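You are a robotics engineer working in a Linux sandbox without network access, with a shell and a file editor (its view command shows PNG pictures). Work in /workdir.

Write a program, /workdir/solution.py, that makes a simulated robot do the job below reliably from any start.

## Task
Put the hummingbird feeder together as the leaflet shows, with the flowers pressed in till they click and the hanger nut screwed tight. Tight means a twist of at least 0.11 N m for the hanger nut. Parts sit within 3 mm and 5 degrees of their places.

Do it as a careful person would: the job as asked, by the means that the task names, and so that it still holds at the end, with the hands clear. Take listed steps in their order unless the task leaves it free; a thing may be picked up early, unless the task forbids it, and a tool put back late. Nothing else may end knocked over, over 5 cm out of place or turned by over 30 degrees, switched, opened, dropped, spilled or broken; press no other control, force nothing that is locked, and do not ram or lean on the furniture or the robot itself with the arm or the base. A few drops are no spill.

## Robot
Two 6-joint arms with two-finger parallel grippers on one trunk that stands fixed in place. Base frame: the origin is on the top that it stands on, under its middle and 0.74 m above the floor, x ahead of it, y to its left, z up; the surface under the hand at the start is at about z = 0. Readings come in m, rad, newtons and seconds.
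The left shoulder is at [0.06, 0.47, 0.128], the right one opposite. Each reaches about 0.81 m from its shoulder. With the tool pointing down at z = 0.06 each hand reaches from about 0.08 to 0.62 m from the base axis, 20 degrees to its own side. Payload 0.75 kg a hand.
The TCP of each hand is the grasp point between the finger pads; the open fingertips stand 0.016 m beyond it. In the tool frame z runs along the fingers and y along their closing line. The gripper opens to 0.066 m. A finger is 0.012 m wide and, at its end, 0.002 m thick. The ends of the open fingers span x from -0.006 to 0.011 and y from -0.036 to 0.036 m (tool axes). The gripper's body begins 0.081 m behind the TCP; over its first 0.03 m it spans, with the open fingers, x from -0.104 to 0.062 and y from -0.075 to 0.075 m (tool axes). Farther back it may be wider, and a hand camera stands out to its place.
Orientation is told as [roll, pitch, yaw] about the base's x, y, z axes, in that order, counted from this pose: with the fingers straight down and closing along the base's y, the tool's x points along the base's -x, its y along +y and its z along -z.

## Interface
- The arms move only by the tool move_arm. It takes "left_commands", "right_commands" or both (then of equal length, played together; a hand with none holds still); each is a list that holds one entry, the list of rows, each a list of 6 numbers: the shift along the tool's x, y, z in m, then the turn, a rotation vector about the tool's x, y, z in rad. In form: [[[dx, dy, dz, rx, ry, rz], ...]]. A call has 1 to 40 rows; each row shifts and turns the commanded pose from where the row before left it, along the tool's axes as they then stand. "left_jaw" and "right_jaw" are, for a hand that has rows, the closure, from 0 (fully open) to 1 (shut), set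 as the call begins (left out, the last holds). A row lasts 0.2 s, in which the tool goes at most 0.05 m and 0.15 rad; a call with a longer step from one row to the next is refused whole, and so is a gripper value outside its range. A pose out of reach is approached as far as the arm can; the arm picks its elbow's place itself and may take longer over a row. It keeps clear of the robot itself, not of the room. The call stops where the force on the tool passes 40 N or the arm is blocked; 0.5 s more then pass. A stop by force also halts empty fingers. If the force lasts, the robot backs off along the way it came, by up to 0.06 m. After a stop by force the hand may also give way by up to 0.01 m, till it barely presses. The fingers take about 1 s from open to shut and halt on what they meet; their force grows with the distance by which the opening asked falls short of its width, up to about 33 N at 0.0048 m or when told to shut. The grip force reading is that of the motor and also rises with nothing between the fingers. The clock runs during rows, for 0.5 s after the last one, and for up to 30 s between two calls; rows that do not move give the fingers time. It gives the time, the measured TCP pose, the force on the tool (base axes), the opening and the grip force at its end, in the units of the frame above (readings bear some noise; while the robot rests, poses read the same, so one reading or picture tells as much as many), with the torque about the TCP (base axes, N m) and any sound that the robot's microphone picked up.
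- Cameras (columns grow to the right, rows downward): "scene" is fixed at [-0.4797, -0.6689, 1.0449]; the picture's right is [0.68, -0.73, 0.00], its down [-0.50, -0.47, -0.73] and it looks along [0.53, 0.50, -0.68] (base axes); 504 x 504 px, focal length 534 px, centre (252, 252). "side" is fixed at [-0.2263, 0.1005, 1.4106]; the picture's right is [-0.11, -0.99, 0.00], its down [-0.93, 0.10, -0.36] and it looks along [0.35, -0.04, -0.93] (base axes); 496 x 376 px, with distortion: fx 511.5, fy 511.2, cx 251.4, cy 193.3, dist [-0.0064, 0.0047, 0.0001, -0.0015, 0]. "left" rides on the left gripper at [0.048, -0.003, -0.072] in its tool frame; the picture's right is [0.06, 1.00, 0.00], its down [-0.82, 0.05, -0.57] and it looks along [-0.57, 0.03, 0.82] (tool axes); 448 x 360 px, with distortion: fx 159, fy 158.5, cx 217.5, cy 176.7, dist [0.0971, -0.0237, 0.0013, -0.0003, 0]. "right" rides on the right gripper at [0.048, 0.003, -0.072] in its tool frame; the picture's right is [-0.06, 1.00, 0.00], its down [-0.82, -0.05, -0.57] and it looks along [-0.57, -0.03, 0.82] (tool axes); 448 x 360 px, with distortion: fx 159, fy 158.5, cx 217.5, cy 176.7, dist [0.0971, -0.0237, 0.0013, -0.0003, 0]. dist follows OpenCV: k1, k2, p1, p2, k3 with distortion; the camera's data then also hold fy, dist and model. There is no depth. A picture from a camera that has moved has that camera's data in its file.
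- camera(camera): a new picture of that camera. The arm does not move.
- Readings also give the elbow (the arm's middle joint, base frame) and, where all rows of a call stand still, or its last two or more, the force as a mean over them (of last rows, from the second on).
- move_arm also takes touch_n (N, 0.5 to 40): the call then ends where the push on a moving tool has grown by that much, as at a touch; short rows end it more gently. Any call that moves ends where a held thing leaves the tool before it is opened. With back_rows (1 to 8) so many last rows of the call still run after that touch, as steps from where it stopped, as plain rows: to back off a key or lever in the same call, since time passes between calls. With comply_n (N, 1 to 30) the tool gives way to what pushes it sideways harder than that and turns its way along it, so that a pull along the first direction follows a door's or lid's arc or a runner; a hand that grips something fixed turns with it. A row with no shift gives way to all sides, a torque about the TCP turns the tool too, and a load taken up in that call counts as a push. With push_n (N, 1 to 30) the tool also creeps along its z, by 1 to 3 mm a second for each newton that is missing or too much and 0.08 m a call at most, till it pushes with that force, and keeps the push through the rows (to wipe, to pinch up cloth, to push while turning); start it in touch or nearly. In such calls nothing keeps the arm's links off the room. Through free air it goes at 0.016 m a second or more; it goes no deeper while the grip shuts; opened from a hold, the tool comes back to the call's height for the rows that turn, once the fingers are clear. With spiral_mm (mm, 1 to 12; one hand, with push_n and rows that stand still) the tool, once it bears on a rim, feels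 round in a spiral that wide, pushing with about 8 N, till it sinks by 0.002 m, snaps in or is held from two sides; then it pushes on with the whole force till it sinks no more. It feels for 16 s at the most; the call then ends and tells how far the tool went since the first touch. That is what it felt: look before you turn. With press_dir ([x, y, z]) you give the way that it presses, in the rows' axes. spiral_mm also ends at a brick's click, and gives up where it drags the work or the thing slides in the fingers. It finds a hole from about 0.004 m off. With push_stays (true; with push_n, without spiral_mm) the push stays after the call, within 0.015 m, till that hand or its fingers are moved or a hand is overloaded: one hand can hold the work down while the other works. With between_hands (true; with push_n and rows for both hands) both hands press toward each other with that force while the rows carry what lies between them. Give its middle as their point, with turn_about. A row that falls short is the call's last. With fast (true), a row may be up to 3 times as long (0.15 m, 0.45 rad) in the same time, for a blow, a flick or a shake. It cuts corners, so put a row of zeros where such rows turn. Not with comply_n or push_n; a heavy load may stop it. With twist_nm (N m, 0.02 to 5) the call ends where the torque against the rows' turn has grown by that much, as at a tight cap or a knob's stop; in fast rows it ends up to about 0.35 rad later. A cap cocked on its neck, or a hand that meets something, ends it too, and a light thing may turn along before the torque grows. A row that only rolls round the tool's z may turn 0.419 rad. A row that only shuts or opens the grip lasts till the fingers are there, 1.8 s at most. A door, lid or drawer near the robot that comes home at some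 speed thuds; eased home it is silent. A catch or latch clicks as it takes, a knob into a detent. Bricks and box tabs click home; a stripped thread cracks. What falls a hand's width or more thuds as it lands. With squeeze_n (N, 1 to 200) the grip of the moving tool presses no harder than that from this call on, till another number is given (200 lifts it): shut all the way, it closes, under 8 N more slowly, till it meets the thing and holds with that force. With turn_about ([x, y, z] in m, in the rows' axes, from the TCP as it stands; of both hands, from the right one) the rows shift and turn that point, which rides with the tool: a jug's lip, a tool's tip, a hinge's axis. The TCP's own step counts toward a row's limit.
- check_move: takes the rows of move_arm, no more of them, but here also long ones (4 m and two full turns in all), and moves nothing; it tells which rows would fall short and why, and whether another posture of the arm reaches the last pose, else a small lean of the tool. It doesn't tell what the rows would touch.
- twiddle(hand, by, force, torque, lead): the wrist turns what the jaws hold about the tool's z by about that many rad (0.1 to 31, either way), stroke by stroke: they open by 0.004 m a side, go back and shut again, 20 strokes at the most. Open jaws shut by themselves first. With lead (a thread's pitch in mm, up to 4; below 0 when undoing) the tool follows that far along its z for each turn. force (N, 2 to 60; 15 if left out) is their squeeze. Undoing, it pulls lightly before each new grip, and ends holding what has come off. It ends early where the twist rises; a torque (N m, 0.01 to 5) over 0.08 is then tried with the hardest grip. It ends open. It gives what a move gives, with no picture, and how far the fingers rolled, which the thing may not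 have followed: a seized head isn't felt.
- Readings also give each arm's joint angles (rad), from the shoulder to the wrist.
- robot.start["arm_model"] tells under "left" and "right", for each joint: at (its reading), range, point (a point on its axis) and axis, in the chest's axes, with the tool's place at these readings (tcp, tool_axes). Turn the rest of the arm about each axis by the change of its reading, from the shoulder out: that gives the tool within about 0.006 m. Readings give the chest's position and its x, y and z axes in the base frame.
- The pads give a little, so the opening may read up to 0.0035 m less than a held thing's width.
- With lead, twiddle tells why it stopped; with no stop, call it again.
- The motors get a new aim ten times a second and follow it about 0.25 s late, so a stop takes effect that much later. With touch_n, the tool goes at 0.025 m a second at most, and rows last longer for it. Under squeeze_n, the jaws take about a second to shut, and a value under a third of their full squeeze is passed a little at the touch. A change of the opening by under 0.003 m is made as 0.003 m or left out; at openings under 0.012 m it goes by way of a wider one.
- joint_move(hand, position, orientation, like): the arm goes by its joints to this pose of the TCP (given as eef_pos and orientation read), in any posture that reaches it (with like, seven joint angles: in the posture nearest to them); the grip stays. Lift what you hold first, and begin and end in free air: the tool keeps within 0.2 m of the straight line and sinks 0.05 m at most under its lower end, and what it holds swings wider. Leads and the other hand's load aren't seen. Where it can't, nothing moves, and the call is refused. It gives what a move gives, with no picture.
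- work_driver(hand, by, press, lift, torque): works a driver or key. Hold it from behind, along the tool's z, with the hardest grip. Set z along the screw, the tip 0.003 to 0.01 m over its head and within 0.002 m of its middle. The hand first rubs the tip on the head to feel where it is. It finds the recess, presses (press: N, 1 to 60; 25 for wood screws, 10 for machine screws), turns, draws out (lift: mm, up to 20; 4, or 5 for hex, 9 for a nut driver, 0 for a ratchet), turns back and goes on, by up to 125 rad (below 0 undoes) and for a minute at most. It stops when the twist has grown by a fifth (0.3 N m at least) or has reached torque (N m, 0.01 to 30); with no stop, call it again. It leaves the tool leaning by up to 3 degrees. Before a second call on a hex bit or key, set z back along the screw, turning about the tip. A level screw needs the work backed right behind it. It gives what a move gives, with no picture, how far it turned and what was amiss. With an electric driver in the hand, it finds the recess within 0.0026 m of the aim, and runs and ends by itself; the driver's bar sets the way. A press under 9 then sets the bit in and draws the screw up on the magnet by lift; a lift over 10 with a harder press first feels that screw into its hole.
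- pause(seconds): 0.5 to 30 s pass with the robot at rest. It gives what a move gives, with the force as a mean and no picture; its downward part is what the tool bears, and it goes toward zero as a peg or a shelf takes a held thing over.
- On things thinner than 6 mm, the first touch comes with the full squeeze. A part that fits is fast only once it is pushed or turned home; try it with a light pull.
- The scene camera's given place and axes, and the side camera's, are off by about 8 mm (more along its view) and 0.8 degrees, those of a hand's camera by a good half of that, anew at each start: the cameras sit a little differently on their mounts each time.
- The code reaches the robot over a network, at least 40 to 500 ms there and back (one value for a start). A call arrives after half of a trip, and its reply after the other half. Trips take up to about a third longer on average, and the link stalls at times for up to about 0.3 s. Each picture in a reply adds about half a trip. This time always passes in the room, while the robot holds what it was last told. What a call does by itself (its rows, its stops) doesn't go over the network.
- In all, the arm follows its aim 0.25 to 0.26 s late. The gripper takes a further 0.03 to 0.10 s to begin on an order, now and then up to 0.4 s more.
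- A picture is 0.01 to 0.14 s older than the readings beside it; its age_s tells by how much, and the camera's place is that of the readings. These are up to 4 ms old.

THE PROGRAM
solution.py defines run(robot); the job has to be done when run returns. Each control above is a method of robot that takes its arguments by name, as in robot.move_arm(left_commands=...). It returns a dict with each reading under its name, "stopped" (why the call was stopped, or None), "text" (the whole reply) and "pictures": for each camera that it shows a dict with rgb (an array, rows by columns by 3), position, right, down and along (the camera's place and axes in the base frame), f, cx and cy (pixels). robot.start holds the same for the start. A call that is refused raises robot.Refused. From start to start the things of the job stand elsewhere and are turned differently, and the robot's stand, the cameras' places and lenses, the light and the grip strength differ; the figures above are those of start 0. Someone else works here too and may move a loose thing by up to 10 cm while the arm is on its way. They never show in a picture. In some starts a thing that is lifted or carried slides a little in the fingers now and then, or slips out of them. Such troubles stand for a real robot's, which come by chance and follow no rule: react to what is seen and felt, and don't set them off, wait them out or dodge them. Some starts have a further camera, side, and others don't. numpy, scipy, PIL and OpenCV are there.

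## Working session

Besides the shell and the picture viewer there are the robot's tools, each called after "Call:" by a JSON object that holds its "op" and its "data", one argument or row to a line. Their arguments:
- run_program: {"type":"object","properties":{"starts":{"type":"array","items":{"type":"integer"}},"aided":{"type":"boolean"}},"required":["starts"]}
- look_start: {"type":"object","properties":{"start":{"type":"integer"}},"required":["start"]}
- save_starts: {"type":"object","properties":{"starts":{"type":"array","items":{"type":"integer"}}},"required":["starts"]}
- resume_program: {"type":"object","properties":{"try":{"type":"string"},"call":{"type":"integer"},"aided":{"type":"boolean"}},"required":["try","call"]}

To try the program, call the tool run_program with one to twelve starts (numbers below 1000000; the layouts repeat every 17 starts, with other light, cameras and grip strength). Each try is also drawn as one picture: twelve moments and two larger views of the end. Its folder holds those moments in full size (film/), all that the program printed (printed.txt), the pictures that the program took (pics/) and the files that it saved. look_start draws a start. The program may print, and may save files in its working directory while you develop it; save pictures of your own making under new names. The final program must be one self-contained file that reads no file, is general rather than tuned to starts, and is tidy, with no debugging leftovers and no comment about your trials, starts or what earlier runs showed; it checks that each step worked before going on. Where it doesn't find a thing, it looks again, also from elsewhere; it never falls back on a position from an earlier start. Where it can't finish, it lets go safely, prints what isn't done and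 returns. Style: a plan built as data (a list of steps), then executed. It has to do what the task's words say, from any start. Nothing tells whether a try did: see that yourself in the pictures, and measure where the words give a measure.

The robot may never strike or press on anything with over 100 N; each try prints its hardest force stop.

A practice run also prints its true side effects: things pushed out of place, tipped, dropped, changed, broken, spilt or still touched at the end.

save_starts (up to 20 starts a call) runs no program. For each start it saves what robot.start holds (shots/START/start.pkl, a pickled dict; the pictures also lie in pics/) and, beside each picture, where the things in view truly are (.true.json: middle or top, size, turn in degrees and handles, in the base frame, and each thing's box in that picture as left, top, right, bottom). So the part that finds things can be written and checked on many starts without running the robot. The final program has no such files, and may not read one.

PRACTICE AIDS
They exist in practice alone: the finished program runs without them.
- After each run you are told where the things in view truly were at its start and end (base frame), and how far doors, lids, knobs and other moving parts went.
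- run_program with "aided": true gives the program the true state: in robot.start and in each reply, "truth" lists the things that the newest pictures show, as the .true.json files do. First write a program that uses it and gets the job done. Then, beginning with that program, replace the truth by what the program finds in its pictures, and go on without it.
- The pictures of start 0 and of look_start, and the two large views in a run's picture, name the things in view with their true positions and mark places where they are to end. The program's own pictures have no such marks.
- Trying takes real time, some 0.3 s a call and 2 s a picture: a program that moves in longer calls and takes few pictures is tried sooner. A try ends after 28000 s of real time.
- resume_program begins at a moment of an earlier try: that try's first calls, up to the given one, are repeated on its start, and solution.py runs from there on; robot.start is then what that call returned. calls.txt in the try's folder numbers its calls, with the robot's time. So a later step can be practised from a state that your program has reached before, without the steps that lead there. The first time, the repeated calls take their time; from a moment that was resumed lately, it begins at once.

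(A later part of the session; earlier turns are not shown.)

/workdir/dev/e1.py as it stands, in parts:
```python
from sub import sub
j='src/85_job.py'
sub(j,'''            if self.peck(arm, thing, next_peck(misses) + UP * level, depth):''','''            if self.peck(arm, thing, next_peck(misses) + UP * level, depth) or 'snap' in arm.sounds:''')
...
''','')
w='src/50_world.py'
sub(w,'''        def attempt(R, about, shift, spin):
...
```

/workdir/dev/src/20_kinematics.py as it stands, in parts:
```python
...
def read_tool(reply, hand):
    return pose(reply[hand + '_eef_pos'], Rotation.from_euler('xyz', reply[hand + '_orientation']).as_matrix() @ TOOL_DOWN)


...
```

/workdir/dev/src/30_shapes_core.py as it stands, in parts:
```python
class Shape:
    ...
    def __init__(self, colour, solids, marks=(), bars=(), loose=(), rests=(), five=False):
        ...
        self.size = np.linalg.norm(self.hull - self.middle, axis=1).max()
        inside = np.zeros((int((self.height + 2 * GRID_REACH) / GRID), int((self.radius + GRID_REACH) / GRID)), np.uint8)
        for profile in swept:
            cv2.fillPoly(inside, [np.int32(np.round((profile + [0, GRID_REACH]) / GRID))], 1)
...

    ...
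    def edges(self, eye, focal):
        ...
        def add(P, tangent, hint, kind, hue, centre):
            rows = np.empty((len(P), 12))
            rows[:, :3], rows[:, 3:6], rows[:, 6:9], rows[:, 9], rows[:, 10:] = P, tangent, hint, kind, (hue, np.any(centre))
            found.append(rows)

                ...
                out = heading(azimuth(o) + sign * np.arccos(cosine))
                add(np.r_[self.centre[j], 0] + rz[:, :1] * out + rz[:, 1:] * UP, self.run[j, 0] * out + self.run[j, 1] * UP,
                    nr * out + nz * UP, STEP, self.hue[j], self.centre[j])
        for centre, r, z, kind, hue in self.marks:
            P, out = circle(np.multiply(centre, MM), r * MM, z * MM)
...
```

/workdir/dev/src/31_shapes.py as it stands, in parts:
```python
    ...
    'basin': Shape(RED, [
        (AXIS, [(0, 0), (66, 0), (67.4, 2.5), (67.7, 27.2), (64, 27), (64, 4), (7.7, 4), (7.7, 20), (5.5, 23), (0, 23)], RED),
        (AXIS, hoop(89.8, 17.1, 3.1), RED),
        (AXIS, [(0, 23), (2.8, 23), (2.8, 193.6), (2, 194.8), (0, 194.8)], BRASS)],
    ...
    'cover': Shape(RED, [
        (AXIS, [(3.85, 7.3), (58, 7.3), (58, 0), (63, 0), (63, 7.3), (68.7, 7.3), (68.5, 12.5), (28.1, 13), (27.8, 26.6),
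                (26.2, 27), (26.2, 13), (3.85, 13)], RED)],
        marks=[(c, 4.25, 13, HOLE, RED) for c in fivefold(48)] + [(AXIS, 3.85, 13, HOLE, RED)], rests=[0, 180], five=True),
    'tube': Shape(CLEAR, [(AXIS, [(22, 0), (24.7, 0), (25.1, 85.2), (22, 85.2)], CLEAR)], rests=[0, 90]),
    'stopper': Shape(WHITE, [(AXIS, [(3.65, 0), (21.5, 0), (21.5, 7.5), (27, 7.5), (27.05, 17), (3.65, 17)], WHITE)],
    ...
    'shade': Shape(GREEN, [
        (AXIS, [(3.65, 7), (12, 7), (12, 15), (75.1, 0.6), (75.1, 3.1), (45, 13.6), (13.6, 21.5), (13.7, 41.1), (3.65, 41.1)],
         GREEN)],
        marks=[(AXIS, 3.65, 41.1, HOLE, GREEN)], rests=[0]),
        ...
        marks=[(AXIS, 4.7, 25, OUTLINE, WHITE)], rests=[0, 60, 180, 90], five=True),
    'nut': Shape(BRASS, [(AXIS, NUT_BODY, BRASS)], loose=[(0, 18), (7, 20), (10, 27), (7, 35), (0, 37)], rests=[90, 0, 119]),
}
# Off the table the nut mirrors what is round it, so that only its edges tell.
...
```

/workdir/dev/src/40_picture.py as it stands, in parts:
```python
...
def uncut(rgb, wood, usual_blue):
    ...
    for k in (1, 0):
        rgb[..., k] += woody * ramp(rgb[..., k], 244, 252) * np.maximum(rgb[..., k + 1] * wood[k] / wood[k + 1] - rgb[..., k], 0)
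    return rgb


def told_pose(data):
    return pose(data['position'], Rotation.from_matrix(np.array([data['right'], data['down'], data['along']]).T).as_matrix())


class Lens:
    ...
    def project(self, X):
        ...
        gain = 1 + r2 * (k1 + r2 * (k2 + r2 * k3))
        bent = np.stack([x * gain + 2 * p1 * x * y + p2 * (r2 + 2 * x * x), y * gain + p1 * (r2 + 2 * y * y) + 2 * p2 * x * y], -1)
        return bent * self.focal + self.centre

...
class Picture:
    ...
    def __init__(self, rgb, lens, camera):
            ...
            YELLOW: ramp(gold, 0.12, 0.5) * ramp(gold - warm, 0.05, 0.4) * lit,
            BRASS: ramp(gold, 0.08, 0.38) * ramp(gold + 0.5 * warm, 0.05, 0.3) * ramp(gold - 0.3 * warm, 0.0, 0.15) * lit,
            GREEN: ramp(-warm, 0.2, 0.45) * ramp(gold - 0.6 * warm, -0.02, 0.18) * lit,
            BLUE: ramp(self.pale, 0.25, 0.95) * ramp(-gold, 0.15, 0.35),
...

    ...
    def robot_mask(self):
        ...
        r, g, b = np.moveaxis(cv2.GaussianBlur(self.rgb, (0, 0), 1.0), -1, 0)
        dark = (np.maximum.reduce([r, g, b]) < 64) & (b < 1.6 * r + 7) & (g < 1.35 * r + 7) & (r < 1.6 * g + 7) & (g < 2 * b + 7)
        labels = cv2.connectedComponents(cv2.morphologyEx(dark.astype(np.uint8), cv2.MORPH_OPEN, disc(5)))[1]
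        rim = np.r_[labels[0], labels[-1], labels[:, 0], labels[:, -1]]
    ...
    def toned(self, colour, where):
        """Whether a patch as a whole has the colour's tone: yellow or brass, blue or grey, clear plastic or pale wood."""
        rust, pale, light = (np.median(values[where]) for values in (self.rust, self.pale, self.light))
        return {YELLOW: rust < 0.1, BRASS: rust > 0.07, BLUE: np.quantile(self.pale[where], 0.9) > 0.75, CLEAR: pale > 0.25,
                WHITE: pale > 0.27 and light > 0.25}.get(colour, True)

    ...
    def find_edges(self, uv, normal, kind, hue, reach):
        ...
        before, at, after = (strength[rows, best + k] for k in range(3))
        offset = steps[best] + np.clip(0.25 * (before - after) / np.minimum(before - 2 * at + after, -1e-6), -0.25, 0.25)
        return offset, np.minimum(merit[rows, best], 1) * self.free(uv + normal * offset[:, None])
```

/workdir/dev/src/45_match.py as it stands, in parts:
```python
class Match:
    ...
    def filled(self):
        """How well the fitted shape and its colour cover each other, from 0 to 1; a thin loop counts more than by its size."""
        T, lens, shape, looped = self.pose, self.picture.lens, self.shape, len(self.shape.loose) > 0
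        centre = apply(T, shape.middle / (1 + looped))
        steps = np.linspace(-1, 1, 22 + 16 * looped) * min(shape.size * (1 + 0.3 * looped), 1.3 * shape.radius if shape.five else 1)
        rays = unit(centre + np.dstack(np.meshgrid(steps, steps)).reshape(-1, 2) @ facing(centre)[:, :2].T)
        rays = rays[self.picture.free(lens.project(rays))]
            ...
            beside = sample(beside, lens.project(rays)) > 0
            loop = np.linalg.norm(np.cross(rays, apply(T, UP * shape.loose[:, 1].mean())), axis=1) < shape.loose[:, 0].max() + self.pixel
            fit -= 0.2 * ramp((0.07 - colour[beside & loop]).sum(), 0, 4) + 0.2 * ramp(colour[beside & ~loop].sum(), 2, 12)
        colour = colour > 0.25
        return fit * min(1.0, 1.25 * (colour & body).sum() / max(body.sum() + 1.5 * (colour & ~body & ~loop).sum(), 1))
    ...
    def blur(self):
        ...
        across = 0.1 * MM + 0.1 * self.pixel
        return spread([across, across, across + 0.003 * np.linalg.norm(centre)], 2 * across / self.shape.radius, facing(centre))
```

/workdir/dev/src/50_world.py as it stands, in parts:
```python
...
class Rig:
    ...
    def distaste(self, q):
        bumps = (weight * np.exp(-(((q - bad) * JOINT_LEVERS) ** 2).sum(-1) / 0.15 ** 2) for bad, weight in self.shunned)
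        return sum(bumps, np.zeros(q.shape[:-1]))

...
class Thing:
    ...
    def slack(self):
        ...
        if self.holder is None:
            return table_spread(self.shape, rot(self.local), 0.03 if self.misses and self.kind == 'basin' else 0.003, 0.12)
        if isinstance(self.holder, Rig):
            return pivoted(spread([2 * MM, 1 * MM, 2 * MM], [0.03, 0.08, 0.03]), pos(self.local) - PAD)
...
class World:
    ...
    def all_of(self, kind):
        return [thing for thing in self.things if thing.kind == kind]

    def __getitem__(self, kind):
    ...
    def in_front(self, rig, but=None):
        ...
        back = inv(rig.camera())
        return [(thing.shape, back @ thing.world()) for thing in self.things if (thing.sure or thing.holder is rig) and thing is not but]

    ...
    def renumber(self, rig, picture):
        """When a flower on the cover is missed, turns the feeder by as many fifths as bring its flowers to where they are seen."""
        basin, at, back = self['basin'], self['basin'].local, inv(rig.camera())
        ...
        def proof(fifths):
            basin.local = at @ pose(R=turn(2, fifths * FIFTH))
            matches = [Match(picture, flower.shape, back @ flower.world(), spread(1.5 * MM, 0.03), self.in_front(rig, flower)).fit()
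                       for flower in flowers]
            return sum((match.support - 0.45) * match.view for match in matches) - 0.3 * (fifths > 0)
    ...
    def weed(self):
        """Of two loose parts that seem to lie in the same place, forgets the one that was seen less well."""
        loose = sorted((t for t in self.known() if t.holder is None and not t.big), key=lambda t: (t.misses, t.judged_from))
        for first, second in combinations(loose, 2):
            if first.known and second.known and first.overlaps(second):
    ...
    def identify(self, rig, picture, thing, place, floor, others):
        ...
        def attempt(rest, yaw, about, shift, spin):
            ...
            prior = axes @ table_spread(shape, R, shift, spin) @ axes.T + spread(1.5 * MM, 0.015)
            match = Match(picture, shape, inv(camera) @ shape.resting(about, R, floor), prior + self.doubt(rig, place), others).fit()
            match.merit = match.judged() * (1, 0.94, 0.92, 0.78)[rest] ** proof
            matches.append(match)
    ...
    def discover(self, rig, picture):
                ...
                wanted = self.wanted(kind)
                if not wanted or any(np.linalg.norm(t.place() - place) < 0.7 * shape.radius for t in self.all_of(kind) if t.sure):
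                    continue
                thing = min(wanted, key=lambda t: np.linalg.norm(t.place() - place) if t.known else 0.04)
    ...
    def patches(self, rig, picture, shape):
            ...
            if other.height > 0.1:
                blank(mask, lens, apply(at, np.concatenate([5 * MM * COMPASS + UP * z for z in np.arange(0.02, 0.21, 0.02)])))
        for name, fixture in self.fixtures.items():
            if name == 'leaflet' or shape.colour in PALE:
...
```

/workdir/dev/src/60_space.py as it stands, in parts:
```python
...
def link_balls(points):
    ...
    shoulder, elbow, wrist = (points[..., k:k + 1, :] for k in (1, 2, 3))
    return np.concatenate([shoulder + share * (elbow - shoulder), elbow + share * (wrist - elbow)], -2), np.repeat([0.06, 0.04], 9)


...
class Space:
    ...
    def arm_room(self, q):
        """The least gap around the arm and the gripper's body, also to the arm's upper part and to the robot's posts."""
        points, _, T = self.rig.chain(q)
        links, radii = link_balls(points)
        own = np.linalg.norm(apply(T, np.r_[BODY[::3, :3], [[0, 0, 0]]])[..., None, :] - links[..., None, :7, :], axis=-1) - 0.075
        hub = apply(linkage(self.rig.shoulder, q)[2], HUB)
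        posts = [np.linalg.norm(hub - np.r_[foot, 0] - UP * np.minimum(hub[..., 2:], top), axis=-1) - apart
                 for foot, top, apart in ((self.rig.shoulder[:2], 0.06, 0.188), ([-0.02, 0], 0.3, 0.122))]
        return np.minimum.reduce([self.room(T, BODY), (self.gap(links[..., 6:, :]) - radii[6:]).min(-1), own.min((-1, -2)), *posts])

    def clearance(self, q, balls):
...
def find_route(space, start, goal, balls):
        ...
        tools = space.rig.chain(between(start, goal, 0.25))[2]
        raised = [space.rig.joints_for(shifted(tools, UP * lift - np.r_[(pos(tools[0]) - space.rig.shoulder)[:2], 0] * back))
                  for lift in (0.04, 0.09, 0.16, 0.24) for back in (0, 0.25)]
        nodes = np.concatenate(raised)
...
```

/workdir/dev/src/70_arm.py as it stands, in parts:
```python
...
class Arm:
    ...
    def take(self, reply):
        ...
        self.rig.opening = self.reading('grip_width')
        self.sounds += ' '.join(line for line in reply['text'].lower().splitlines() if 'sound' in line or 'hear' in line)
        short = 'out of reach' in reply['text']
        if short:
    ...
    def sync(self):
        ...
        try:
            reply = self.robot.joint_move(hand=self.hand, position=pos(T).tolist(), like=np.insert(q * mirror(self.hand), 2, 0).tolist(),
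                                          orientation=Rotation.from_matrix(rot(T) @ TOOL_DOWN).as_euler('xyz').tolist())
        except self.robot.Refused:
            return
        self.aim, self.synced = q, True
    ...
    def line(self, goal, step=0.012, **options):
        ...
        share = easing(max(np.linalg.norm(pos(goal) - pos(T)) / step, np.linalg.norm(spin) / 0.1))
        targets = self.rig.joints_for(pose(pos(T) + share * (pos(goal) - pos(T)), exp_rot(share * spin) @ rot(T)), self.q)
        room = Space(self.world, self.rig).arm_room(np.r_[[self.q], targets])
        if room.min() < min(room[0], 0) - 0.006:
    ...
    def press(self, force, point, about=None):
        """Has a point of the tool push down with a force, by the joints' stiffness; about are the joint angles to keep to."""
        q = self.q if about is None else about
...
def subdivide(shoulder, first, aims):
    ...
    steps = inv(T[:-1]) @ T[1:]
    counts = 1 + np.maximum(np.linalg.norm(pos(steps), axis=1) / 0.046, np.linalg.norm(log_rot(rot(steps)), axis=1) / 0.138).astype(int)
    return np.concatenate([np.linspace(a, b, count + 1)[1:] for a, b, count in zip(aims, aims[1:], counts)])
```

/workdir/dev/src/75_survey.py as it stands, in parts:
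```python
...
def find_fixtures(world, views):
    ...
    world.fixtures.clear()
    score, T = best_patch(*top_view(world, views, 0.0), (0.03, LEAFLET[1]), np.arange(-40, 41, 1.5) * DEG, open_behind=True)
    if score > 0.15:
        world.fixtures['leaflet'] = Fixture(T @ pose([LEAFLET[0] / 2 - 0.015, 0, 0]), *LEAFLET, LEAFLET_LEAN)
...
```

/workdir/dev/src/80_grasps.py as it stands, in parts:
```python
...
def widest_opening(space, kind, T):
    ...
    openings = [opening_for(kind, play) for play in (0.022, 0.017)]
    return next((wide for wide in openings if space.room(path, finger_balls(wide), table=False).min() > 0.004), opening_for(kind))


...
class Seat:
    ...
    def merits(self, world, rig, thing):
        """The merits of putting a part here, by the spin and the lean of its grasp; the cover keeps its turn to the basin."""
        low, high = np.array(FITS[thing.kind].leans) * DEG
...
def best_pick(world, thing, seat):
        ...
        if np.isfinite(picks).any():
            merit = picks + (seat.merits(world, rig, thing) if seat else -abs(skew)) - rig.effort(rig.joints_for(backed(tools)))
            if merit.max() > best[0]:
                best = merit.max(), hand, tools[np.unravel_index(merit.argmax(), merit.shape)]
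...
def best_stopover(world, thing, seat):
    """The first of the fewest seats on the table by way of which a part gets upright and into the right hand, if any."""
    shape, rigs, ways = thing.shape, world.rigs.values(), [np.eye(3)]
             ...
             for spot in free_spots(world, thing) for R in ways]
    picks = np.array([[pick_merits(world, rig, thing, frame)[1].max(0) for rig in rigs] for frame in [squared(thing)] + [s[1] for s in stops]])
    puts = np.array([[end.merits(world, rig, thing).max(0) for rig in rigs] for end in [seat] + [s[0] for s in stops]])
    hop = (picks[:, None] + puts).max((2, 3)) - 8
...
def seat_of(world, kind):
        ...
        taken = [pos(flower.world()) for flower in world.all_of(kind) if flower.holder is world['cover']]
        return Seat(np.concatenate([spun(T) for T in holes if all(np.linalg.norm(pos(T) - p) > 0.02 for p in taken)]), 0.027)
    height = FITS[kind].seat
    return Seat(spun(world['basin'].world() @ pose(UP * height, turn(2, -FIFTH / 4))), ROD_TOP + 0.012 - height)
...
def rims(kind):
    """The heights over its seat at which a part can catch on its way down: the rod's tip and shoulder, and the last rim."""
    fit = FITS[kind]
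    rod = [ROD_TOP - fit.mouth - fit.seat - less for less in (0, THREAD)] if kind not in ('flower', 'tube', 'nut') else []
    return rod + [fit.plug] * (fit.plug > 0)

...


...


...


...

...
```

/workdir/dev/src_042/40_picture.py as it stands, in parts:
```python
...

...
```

```bash
cd /workdir/dev; cat > e_wrap.py <<'E'
from sub import sub
S=lambda f,a,b: sub('src/'+f,a,b)
S('20_kinematics.py',"""    return pose(reply[hand + '_eef_pos'], Rotation.from_euler('xyz', reply[hand + '_orientation']).as_matrix() @ TOOL_DOWN)
""","""    R = Rotation.from_euler('xyz', reply[hand + '_orientation']).as_matrix()
    return pose(reply[hand + '_eef_pos'], R @ TOOL_DOWN)
""")
f='30_shapes_core.py'
S(f,"""        inside = np.zeros((int((self.height + 2 * GRID_REACH) / GRID), int((self.radius + GRID_REACH) / GRID)), np.uint8)
""","""        cells = int((self.height + 2 * GRID_REACH) / GRID), int((self.radius + GRID_REACH) / GRID)
        inside = np.zeros(cells, np.uint8)
""")
S(f,"""            rows[:, :3], rows[:, 3:6], rows[:, 6:9], rows[:, 9], rows[:, 10:] = P, tangent, hint, kind, (hue, np.any(centre))
""","""            rows[:, :3], rows[:, 3:6], rows[:, 6:9] = P, tangent, hint
            rows[:, 9], rows[:, 10:] = kind, (hue, np.any(centre))
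""")
S(f,"""                add(np.r_[self.centre[j], 0] + rz[:, :1] * out + rz[:, 1:] * UP, self.run[j, 0] * out + self.run[j, 1] * UP,
                    nr * out + nz * UP, STEP, self.hue[j], self.centre[j])
""","""                add(np.r_[self.centre[j], 0] + rz[:, :1] * out + rz[:, 1:] * UP,
                    self.run[j, 0] * out + self.run[j, 1] * UP, nr * out + nz * UP, STEP, self.hue[j], self.centre[j])
""")
f='31_shapes.py'
S(f,"""(7.7, 4), (7.7, 20), (5.5, 23), (0, 23)], RED),""","""(7.7, 4), (7.7, 20), (5.5, 23),
                (0, 23)], RED),""")
S(f,""" (28.1, 13), (27.8, 26.6),
                (26.2, 27),""",""" (28.1, 13),
                (27.8, 26.6), (26.2, 27),""")
S(f,"""[(AXIS, 3.85, 13, HOLE, RED)], rests=[0, 180], five=True),""","""[(AXIS, 3.85, 13, HOLE, RED)],
        rests=[0, 180], five=True),""")
S(f,"""(13.7, 41.1), (3.65, 41.1)],
         GREEN)],""","""(13.7, 41.1),
                (3.65, 41.1)], GREEN)],""")
S(f,"""(7, 35), (0, 37)], rests=[90, 0, 119]),""","""(7, 35), (0, 37)],
                 rests=[90, 0, 119]),""")
f='40_picture.py'
S(f,"""        rgb[..., k] += woody * ramp(rgb[..., k], 244, 252) * np.maximum(rgb[..., k + 1] * wood[k] / wood[k + 1] - rgb[..., k], 0)
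""","""        cut_off = np.maximum(rgb[..., k + 1] * wood[k] / wood[k + 1] - rgb[..., k], 0)
        rgb[..., k] += woody * ramp(rgb[..., k], 244, 252) * cut_off
""")
S(f,"""    return pose(data['position'], Rotation.from_matrix(np.array([data['right'], data['down'], data['along']]).T).as_matrix())
""","""    axes = np.array([data['right'], data['down'], data['along']]).T
    return pose(data['position'], Rotation.from_matrix(axes).as_matrix())
""")
S(f,"""p2 * (r2 + 2 * x * x), y * gain""","""p2 * (r2 + 2 * x * x),
                         y * gain""")
S(f,"""            BRASS: ramp(gold, 0.08, 0.38) * ramp(gold + 0.5 * warm, 0.05, 0.3) * ramp(gold - 0.3 * warm, 0.0, 0.15) * lit,
""","""            BRASS: (ramp(gold, 0.08, 0.38) * ramp(gold + 0.5 * warm, 0.05, 0.3)
                    * ramp(gold - 0.3 * warm, 0.0, 0.15) * lit),
""")
S(f,"""        dark = (np.maximum.reduce([r, g, b]) < 64) & (b < 1.6 * r + 7) & (g < 1.35 * r + 7) & (r < 1.6 * g + 7) & (g < 2 * b + 7)
""","""        grey = (b < 1.6 * r + 7) & (g < 1.35 * r + 7) & (r < 1.6 * g + 7) & (g < 2 * b + 7)
        dark = (np.maximum.reduce([r, g, b]) < 64) & grey
""")
S(f,"""Whether a patch as a whole has the colour's tone: yellow or brass, blue or grey, clear plastic or pale wood.""","""Whether a whole patch has the colour's tone: yellow or brass, blue or grey, clear plastic or pale wood.""")
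S(f,"""> 0.75, CLEAR: pale > 0.25,
                WHITE:""","""> 0.75,
                CLEAR: pale > 0.25, WHITE:""")
S(f,"""        offset = steps[best] + np.clip(0.25 * (before - after) / np.minimum(before - 2 * at + after, -1e-6), -0.25, 0.25)
""","""        bend = np.minimum(before - 2 * at + after, -1e-6)
        offset = steps[best] + np.clip(0.25 * (before - after) / bend, -0.25, 0.25)
""")
f='45_match.py'
S(f,"""How well the fitted shape and its colour cover each other, from 0 to 1; a thin loop counts more than by its size.""","""How well the fitted shape and its colour cover each other, from 0 to 1; a thin loop counts extra.""")
S(f,"""        steps = np.linspace(-1, 1, 22 + 16 * looped) * min(shape.size * (1 + 0.3 * looped), 1.3 * shape.radius if shape.five else 1)
""","""        reach = min(shape.size * (1 + 0.3 * looped), 1.3 * shape.radius if shape.five else 1)
        steps = np.linspace(-1, 1, 22 + 16 * looped) * reach
""")
S(f,"""            loop = np.linalg.norm(np.cross(rays, apply(T, UP * shape.loose[:, 1].mean())), axis=1) < shape.loose[:, 0].max() + self.pixel
            fit -= 0.2 * ramp((0.07 - colour[beside & loop]).sum(), 0, 4) + 0.2 * ramp(colour[beside & ~loop].sum(), 2, 12)
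""","""            off = np.linalg.norm(np.cross(rays, apply(T, UP * shape.loose[:, 1].mean())), axis=1)
            loop = off < shape.loose[:, 0].max() + self.pixel
            lacking, stray = (0.07 - colour[beside & loop]).sum(), colour[beside & ~loop].sum()
            fit -= 0.2 * ramp(lacking, 0, 4) + 0.2 * ramp(stray, 2, 12)
""")
S(f,"""        return spread([across, across, across + 0.003 * np.linalg.norm(centre)], 2 * across / self.shape.radius, facing(centre))
""","""        along = across + 0.003 * np.linalg.norm(centre)
        return spread([across, across, along], 2 * across / self.shape.radius, facing(centre))
""")
f='50_world.py'
S(f,""" / 0.15 ** 2) for bad, weight in self.shunned)""",""" / 0.15 ** 2)
                 for bad, weight in self.shunned)""")
S(f,"""            return table_spread(self.shape, rot(self.local), 0.03 if self.misses and self.kind == 'basin' else 0.003, 0.12)
""","""            drift = 0.03 if self.misses and self.kind == 'basin' else 0.003
            return table_spread(self.shape, rot(self.local), drift, 0.12)
""")
S(f,"""for thing in self.things if (thing.sure or thing.holder is rig) and thing is not but]""","""for thing in self.things
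                if (thing.sure or thing.holder is rig) and thing is not but]""")
S(f,"""When a flower on the cover is missed, turns the feeder by as many fifths as bring its flowers to where they are seen.""","""When a flower on the cover is missed, turns the feeder by fifths till its flowers are where they are seen.""")
S(f,"""spread(1.5 * MM, 0.03), self.in_front(rig, flower)).fit()
                       for flower in flowers]""","""spread(1.5 * MM, 0.03),
                             self.in_front(rig, flower)).fit() for flower in flowers]""")
S(f,"""and not t.big), key=lambda t: (t.misses, t.judged_from))""","""and not t.big),
                       key=lambda t: (t.misses, t.judged_from))""")
S(f,"""            match = Match(picture, shape, inv(camera) @ shape.resting(about, R, floor), prior + self.doubt(rig, place), others).fit()
""","""            guess = inv(camera) @ shape.resting(about, R, floor)
            match = Match(picture, shape, guess, prior + self.doubt(rig, place), others).fit()
""")
S(f,"""< 0.7 * shape.radius for t in self.all_of(kind) if t.sure):""","""< 0.7 * shape.radius
                                     for t in self.all_of(kind) if t.sure):""")
S(f,"""                blank(mask, lens, apply(at, np.concatenate([5 * MM * COMPASS + UP * z for z in np.arange(0.02, 0.21, 0.02)])))
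""","""                rod = np.concatenate([5 * MM * COMPASS + UP * z for z in np.arange(0.02, 0.21, 0.02)])
                blank(mask, lens, apply(at, rod))
""")
f='60_space.py'
S(f,"""    return np.concatenate([shoulder + share * (elbow - shoulder), elbow + share * (wrist - elbow)], -2), np.repeat([0.06, 0.04], 9)
""","""    centres = np.concatenate([shoulder + share * (elbow - shoulder), elbow + share * (wrist - elbow)], -2)
    return centres, np.repeat([0.06, 0.04], 9)
""")
S(f,"""The least gap around the arm and the gripper's body, also to the arm's upper part and to the robot's posts.""","""The least gap around the arm and the gripper's body, also to the upper arm and to the robot's posts.""")
S(f,"""        own = np.linalg.norm(apply(T, np.r_[BODY[::3, :3], [[0, 0, 0]]])[..., None, :] - links[..., None, :7, :], axis=-1) - 0.075
""","""        gripper = apply(T, np.r_[BODY[::3, :3], [[0, 0, 0]]])
        own = np.linalg.norm(gripper[..., None, :] - links[..., None, :7, :], axis=-1) - 0.075
""")
S(f,"""        return np.minimum.reduce([self.room(T, BODY), (self.gap(links[..., 6:, :]) - radii[6:]).min(-1), own.min((-1, -2)), *posts])
""","""        around = (self.gap(links[..., 6:, :]) - radii[6:]).min(-1)
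        return np.minimum.reduce([self.room(T, BODY), around, own.min((-1, -2)), *posts])
""")
S(f,"""        raised = [space.rig.joints_for(shifted(tools, UP * lift - np.r_[(pos(tools[0]) - space.rig.shoulder)[:2], 0] * back))
""","""        outward = np.r_[(pos(tools[0]) - space.rig.shoulder)[:2], 0]
        raised = [space.rig.joints_for(shifted(tools, UP * lift - outward * back))
""")
f='70_arm.py'
S(f,"""        self.sounds += ' '.join(line for line in reply['text'].lower().splitlines() if 'sound' in line or 'hear' in line)
""","""        lines = reply['text'].lower().splitlines()
        self.sounds += ' '.join(line for line in lines if 'sound' in line or 'hear' in line)
""")
S(f,"""        try:
            reply = self.robot.joint_move(hand=self.hand, position=pos(T).tolist(), like=np.insert(q * mirror(self.hand), 2, 0).tolist(),
                                          orientation=Rotation.from_matrix(rot(T) @ TOOL_DOWN).as_euler('xyz').tolist())
""","""        angles = Rotation.from_matrix(rot(T) @ TOOL_DOWN).as_euler('xyz')
        try:
            reply = self.robot.joint_move(hand=self.hand, position=pos(T).tolist(), orientation=angles.tolist(),
                                          like=np.insert(q * mirror(self.hand), 2, 0).tolist())
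""")
S(f,"""        targets = self.rig.joints_for(pose(pos(T) + share * (pos(goal) - pos(T)), exp_rot(share * spin) @ rot(T)), self.q)
""","""        path = pose(pos(T) + share * (pos(goal) - pos(T)), exp_rot(share * spin) @ rot(T))
        targets = self.rig.joints_for(path, self.q)
""")
S(f,"""Has a point of the tool push down with a force, by the joints' stiffness; about are the joint angles to keep to.""","""Has a point of the tool push down with a force, by the joints' stiffness about these or their own angles.""")
S(f,"""    counts = 1 + np.maximum(np.linalg.norm(pos(steps), axis=1) / 0.046, np.linalg.norm(log_rot(rot(steps)), axis=1) / 0.138).astype(int)
""","""    shifts, angles = np.linalg.norm(pos(steps), axis=1), np.linalg.norm(log_rot(rot(steps)), axis=1)
    counts = 1 + np.maximum(shifts / 0.046, angles / 0.138).astype(int)
""")
S('75_survey.py',"""    score, T = best_patch(*top_view(world, views, 0.0), (0.03, LEAFLET[1]), np.arange(-40, 41, 1.5) * DEG, open_behind=True)
""","""    P, pale = top_view(world, views, 0.0)
    score, T = best_patch(P, pale, (0.03, LEAFLET[1]), np.arange(-40, 41, 1.5) * DEG, open_behind=True)
""")
f='80_grasps.py'
S(f,"""    return next((wide for wide in openings if space.room(path, finger_balls(wide), table=False).min() > 0.004), opening_for(kind))
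""","""    free = (wide for wide in openings if space.room(path, finger_balls(wide), table=False).min() > 0.004)
    return next(free, opening_for(kind))
""")
S(f,"""The merits of putting a part here, by the spin and the lean of its grasp; the cover keeps its turn to the basin.""","""The merits of putting a part here, by its grasp's spin and lean; the cover keeps its turn to the basin.""")
S(f,"""            merit = picks + (seat.merits(world, rig, thing) if seat else -abs(skew)) - rig.effort(rig.joints_for(backed(tools)))
""","""            puts = seat.merits(world, rig, thing) if seat else -abs(skew)
            merit = picks + puts - rig.effort(rig.joints_for(backed(tools)))
""")
S(f,"""The first of the fewest seats on the table by way of which a part gets upright and into the right hand, if any.""","""The first of the fewest seats on the table by which a part gets upright and into a fitting hand, if any.""")
S(f,"""for rig in rigs] for frame in [squared(thing)] + [s[1] for s in stops]])""","""for rig in rigs]
                      for frame in [squared(thing)] + [s[1] for s in stops]])""")
S(f,"""        return Seat(np.concatenate([spun(T) for T in holes if all(np.linalg.norm(pos(T) - p) > 0.02 for p in taken)]), 0.027)
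""","""        free = [T for T in holes if all(np.linalg.norm(pos(T) - p) > 0.02 for p in taken)]
        return Seat(np.concatenate([spun(T) for T in free]), 0.027)
""")
S(f,"""The heights over its seat at which a part can catch on its way down: the rod's tip and shoulder, and the last rim.""","""The heights over its seat at which a part can catch: the rod's tip and shoulder, and the last rim.""")
S(f,"""    rod = [ROD_TOP - fit.mouth - fit.seat - less for less in (0, THREAD)] if kind not in ('flower', 'tube', 'nut') else []
""","""    rod = [ROD_TOP - fit.mouth - fit.seat - less for less in (0, THREAD) if kind not in ('flower', 'tube', 'nut')]
""")
S(f,"""    return isinstance(thing.holder, Thing) and abs(pos(thing.local)[2] - seat) < 0.0035 and tilt_of(thing.local) < 6 * DEG
""","""    if not isinstance(thing.holder, Thing):
        return False
    return abs(pos(thing.local)[2] - seat) < 0.0035 and tilt_of(thing.local) < 6 * DEG
""")
S(f,"""    return np.linalg.norm((pos(thing.world()) - pos(world['basin'].world()))[:2]) < 0.012 and thing.kind not in ('basin', 'flower')
""","""    off_axis = np.linalg.norm((pos(thing.world()) - pos(world['basin'].world()))[:2])
    return off_axis < 0.012 and thing.kind not in ('basin', 'flower')
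""")
S(f,"""    frames = np.array([shape.resting(spot, turn(2, spin) @ R) for R in ways for spot in spots for spin in SPINS[::2]]).reshape(-1, 4, 4)
""","""    frames = np.array([shape.resting(spot, turn(2, spin) @ R)
                       for R in ways for spot in spots for spin in SPINS[::2]]).reshape(-1, 4, 4)
""")
S(f,"""    return Seat(shifted(frames, UP * np.maximum(0.0015 - tips, 0)[:, None]), LIFT, False, np.repeat(costs, len(frames) // len(ways)))
""","""    frames = shifted(frames, UP * np.maximum(0.0015 - tips, 0)[:, None])
    return Seat(frames, LIFT, False, np.repeat(costs, len(frames) // len(ways)))
""")
S(f,"""        return (puts - np.clip(2.5 - picks, 0, 0.7) * (thing.kind != 'nut')).max() if np.isfinite(picks).any() else -np.inf
""","""        if not np.isfinite(picks).any():
            return -np.inf
        return (puts - np.clip(2.5 - picks, 0, 0.7) * (thing.kind != 'nut')).max()
""")
S(f,"""    shifts += [Shift(far * heading(way), 0) for far in (0.025, 0.045, 0.07, 0.1, 0.14) for way in np.arange(2, 11) * 30 * DEG]
""","""    shifts += [Shift(far * heading(way), 0)
               for far in (0.025, 0.045, 0.07, 0.1, 0.14) for way in np.arange(2, 11) * 30 * DEG]
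""")
f='85_job.py'
S(f,"""for arm in self.arms.values() for q in view_joints(""","""for arm in self.arms.values()
                   for q in view_joints(""")
S(f,"""Looks for a part, one view after another: where it was last, at patches of its colour and its twins, all over the table.""","""Looks for a part, view by view: where it was, at patches of its colour, at its twins, all over the table.""")
S(f,"""        arms = sorted(self.arms.values(), key=lambda arm: sum(np.linalg.norm(arm.rig.shoulder - place) for place in last))
""","""        arms = sorted(self.arms.values(), key=lambda arm: sum(np.linalg.norm(arm.rig.shoulder - at) for at in last))
""")
S(f,"""Looks at the feeder past the part in the hand, from as near a pose of the tool as will do; true if it is seen.""","""Looks at the feeder past the held part, from as near a pose of the tool as will do; true if it is seen.""")
S(f,"""        uv = rig.lens.project(apply(inv(tools @ rig.eye()) @ basin.world(), basin.shape.hull[basin.shape.hull[:, 2] < 0.03][::3]))
""","""        bowl = basin.shape.hull[basin.shape.hull[:, 2] < 0.03][::3]
        uv = rig.lens.project(apply(inv(tools @ rig.eye()) @ basin.world(), bowl))
""")
S(f,"""Where the mouth of a held part is, now or in a pose of the tool, from where it will be in the seat under it.""","""Where the mouth of a held part is, now or in a pose of the tool, from its place in the seat under it.""")
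S(f,"""Lowers a part gently through some offset from its seat to a depth under that; gives where it caught, if it did.""","""Lowers a part gently to a depth under some offset from its seat; gives where it caught, if it did.""")
S(f,"""Feels a part past a rim at some height over its seat: it pecks here and there, and looks again now and then.""","""Feels a part past a rim at some height over its seat: it pecks here and there, and looks now and then.""")
S(f,"""            if 'snap' in arm.sounds or not arm.press(force, point, q) or np.linalg.norm((apply(arm.tool, point) - at)[:2]) > 0.004:
                break
""","""            if 'snap' in arm.sounds or not arm.press(force, point, q):
                break
            if np.linalg.norm((apply(arm.tool, point) - at)[:2]) > 0.004:
                break
""")
S(f,"""        flower = min((t for t in world.all_of('flower') if not t.done),
                     key=lambda t: 0.3 * t.tries + (np.linalg.norm(t.place() - cover.place()) + (not t.sure) * 0.2 if t.known else 0.9))
""","""
        def bother(thing):
            far = np.linalg.norm(thing.place() - cover.place()) + (not thing.sure) * 0.2 if thing.known else 0.9
            return 0.3 * thing.tries + far

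        flower = min((thing for thing in world.all_of('flower') if not thing.done), key=bother)
""")
S(f,"""Touches the rod's tip with the nut's face, beside the bore, and takes the nut's height in the hand from that.""","""Touches the rod's tip with the nut's face, beside the bore, to learn the nut's height in the hand.""")
S(f,"""Gives the nut a first turn as it is held, so that it can then turn both ways without taking the feeder along.""","""Gives the nut a first turn as it is held, so that it can turn both ways without taking the feeder along.""")
S(f,"""        self.world.put(nut, self.world['basin'], seat_under(self.world, nut), spread([0.3 * MM, 0.3 * MM, 0.5 * MM], 0.005))
""","""        play = spread([0.3 * MM, 0.3 * MM, 0.5 * MM], 0.005)
        self.world.put(nut, self.world['basin'], seat_under(self.world, nut), play)
""")
S(f,"""Takes the nut by its eye, with the fingertips just over its body; the shutting fingers turn the eye square.""","""Takes the nut by its eye, the fingertips just over its body; the shutting fingers turn the eye square.""")
E
python3 e_wrap.py && python3 build.py && cd .. && python3 /tmp/lint.py; grep -n -B3 -A3 "cut_off =\|grey = \|bend = \|drift = \|  guess = inv(camera) @ shape.resting(about\|rod = np.conc\|cells = " solution.py
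```

```text
2510 lines
667             trial = Match(self.picture, self.shape, self.pose @ pose(R=turn(2, angle)), self.prior, self.others)
668             if not trial.lay_out():
670             trial.measure(4)
671             return (trial.clear * np.exp(-(trial.offset / 2.5) ** 2))[trial.spun].sum() / max(trial.spun.sum(), 8)
1502     def open(self, opening=FULL_OPENING):
2095         arm.open(widest_opening(Space(self.world, arm.rig, [thing]), thing.kind, T))
2126         arm.open(opening_for(thing.kind))
2375             arm.open(opening_for('nut'))
2435                 arm.open(min(max(arm.rig.opening + 0.012, opening_for(thing.kind) if thing else 0), FULL_OPENING))
2486         print(f'Setback: {setback}')
2507             print('Not done:', '; '.join(left.name for left in PLAN[k:] if left.needed))
2510     print(f'Not seen in place: {", ".join(astray)}' if astray else 'The feeder is put together.')
167-    """Joint angles for tool poses (elbow up); out of reach gives a stretched elbow."""
168-    w = pos(T) - axis_of(T) * HAND_LENGTH - shoulder
169-    upper, lean = np.linalg.norm(UPPER_ARM), np.arctan2(UPPER_ARM[0], UPPER_ARM[2])
170:    bend = np.arccos(np.clip(((w * w).sum(-1) - upper ** 2 - FOREARM ** 2) / (2 * upper * FOREARM), -1, 1))
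171-    q0, q2 = azimuth(w), bend + lean
172-    q1 = (np.arctan2(np.hypot(w[..., 0], w[..., 1]), w[..., 2]) - lean
173-          - np.arctan2(FOREARM * np.sin(bend), upper + FOREARM * np.cos(bend)))
--
236-        rims = [np.r_[c, z] + r * around for c, (r, z) in zip(self.centre, self.a)]
237-        self.hull = np.concatenate(rims + [UP * z + r * around for r, z in self.loose])
238-        self.size = np.linalg.norm(self.hull - self.middle, axis=1).max()
239:        cells = int((self.height + 2 * GRID_REACH) / GRID), int((self.radius + GRID_REACH) / GRID)
240-        inside = np.zeros(cells, np.uint8)
241-        for profile in swept:
242-            cv2.fillPoly(inside, [np.int32(np.round((profile + [0, GRID_REACH]) / GRID))], 1)
--
422-    """Gives back the green and red that a camera has cut off from bright wood, as the next channel suggests them."""
423-    rgb, woody = rgb.copy(), 1 - ramp(rgb[..., 2], min(1.25 * usual_blue, 236), min(1.5 * usual_blue, 250))
424-    for k in (1, 0):
425:        cut_off = np.maximum(rgb[..., k + 1] * wood[k] / wood[k + 1] - rgb[..., k], 0)
426-        rgb[..., k] += woody * ramp(rgb[..., k], 244, 252) * cut_off
427-    return rgb
428-
--
509-    def robot_mask(self):
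510-        """The robot is what is dark, without colour and reaches in from the picture's border."""
511-        r, g, b = np.moveaxis(cv2.GaussianBlur(self.rgb, (0, 0), 1.0), -1, 0)
512:        grey = (b < 1.6 * r + 7) & (g < 1.35 * r + 7) & (r < 1.6 * g + 7) & (g < 2 * b + 7)
513-        dark = (np.maximum.reduce([r, g, b]) < 64) & grey
514-        labels = cv2.connectedComponents(cv2.morphologyEx(dark.astype(np.uint8), cv2.MORPH_OPEN, disc(5)))[1]
515-        rim = np.r_[labels[0], labels[-1], labels[:, 0], labels[:, -1]]
--
547-        best = np.argmax(merit * np.exp(-0.5 * (steps / (0.6 * reach + 0.5)) ** 2), 1)
548-        rows = np.arange(len(uv))
549-        before, at, after = (strength[rows, best + k] for k in range(3))
550:        bend = np.minimum(before - 2 * at + after, -1e-6)
551-        offset = steps[best] + np.clip(0.25 * (before - after) / bend, -0.25, 0.25)
552-        return offset, np.minimum(merit[rows, best], 1) * self.free(uv + normal * offset[:, None])
553-
--
844-    def slack(self):
845-        """Covariance of a small move that may have happened unseen."""
846-        if self.holder is None:
847:            drift = 0.03 if self.misses and self.kind == 'basin' else 0.003
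848-            return table_spread(self.shape, rot(self.local), drift, 0.12)
849-        if isinstance(self.holder, Rig):
850-            return pivoted(spread([2 * MM, 1 * MM, 2 * MM], [0.03, 0.08, 0.03]), pos(self.local) - PAD)
--
1037-        def attempt(rest, yaw, about, shift, spin):
1038-            R = turn(2, yaw) @ shape.rests[rest]
1039-            prior = axes @ table_spread(shape, R, shift, spin) @ axes.T + spread(1.5 * MM, 0.015)
1040:            guess = inv(camera) @ shape.resting(about, R, floor)
1041-            match = Match(picture, shape, guess, prior + self.doubt(rig, place), others).fit()
1042-            match.merit = match.judged() * (1, 0.94, 0.92, 0.78)[rest] ** proof
1043-            matches.append(match)
--
1144-            if other.colour == shape.colour or any({other.colour, shape.colour} <= alike for alike in (PALE, GOLDEN)):
1145-                blank(mask, lens, apply(at, other.hull[other.hull[:, 2] < 0.1]))
1146-            if other.height > 0.1:
1147:                rod = np.concatenate([5 * MM * COMPASS + UP * z for z in np.arange(0.02, 0.21, 0.02)])
1148-                blank(mask, lens, apply(at, rod))
1149-        for name, fixture in self.fixtures.items():
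1150-            if name == 'leaflet' or shape.colour in PALE:
```

```bash
cd /workdir/dev; sed -i 's/\btrial\b/turned/g' src/45_match.py; grep -n "turned" src/45_match.py; python3 build.py; python3 - <<'E'
import ast
def funcs(p):
    t=ast.parse(open(p).read()); out={}
    def rec(n,pre):
        for c in ast.iter_child_nodes(n):
            if isinstance(c,(ast.FunctionDef,ast.ClassDef)):
                if isinstance(c,ast.FunctionDef): out[pre+c.name]=c
                rec(c,pre+c.name+'.')
            else: rec(c,pre)
    rec(t,''); return out
A,B=funcs('/tmp/clean_050.py'),funcs('/workdir/solution.py')
from collections import Counter
for k in B:
    if k not in A: print('new',k); continue
    st=lambda f:Counter(y.id for y in ast.walk(f) if isinstance(y,ast.Name) and isinstance(y.ctx,ast.Store))
    al={y.id for y in ast.walk(A[k]) if isinstance(y,ast.Name)}|{a.arg for y in ast.walk(A[k]) if isinstance(y,ast.arguments) for a in y.args}
    new=st(B[k])-st(A[k])
    if new: print(k,dict(new),'CLASH' if set(new)&al else '',set(new)&al or '')
E
```

```text
113:            turned = Match(self.picture, self.shape, self.pose @ pose(R=turn(2, angle)), self.prior, self.others)
114:            if not turned.lay_out():
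116:            turned.measure(4)
117:            return (turned.clear * np.exp(-(turned.offset / 2.5) ** 2))[turned.spun].sum() / max(turned.spun.sum(), 8)
2510 lines
read_tool {'R': 1}  
Shape.__init__ {'cells': 1}  
uncut {'cut_off': 1}  
told_pose {'axes': 1}  
Picture.robot_mask {'grey': 1}  
Picture.find_edges {'bend': 1}  
Match.spin {'turned': 1}  
Match.spin.score {'turned': 1}  
Match.filled {'reach': 1, 'off': 1, 'lacking': 1, 'stray': 1}  
Match.blur {'along': 1}  
Thing.slack {'drift': 1}  
World.identify {'guess': 1}  
World.identify.attempt {'guess': 1}  
World.patches {'rod': 1}  
link_balls {'centres': 1}  
Space.arm_room {'gripper': 1, 'around': 1}  
find_route {'outward': 1}  
Arm.take {'lines': 1}  
Arm.sync {'angles': 1}  
Arm.line {'path': 1}  
subdivide {'shifts': 1, 'angles': 1}  
find_fixtures {'P': 1, 'pale': 1} CLASH {'P', 'pale'}
widest_opening {'free': 1}  
best_pick {'puts': 1}  
seat_of {'free': 1, 'T': 1} CLASH {'T'}
on_rod {'off_axis': 1}  
spare_seat {'frames': 1} CLASH {'frames'}
Job.search {'at': 1}  
Job.sight {'bowl': 1}  
Job.plant {'far': 1, 'thing': 1}  
new Job.plant.bother
Job.start_thread {'play': 1}  
```

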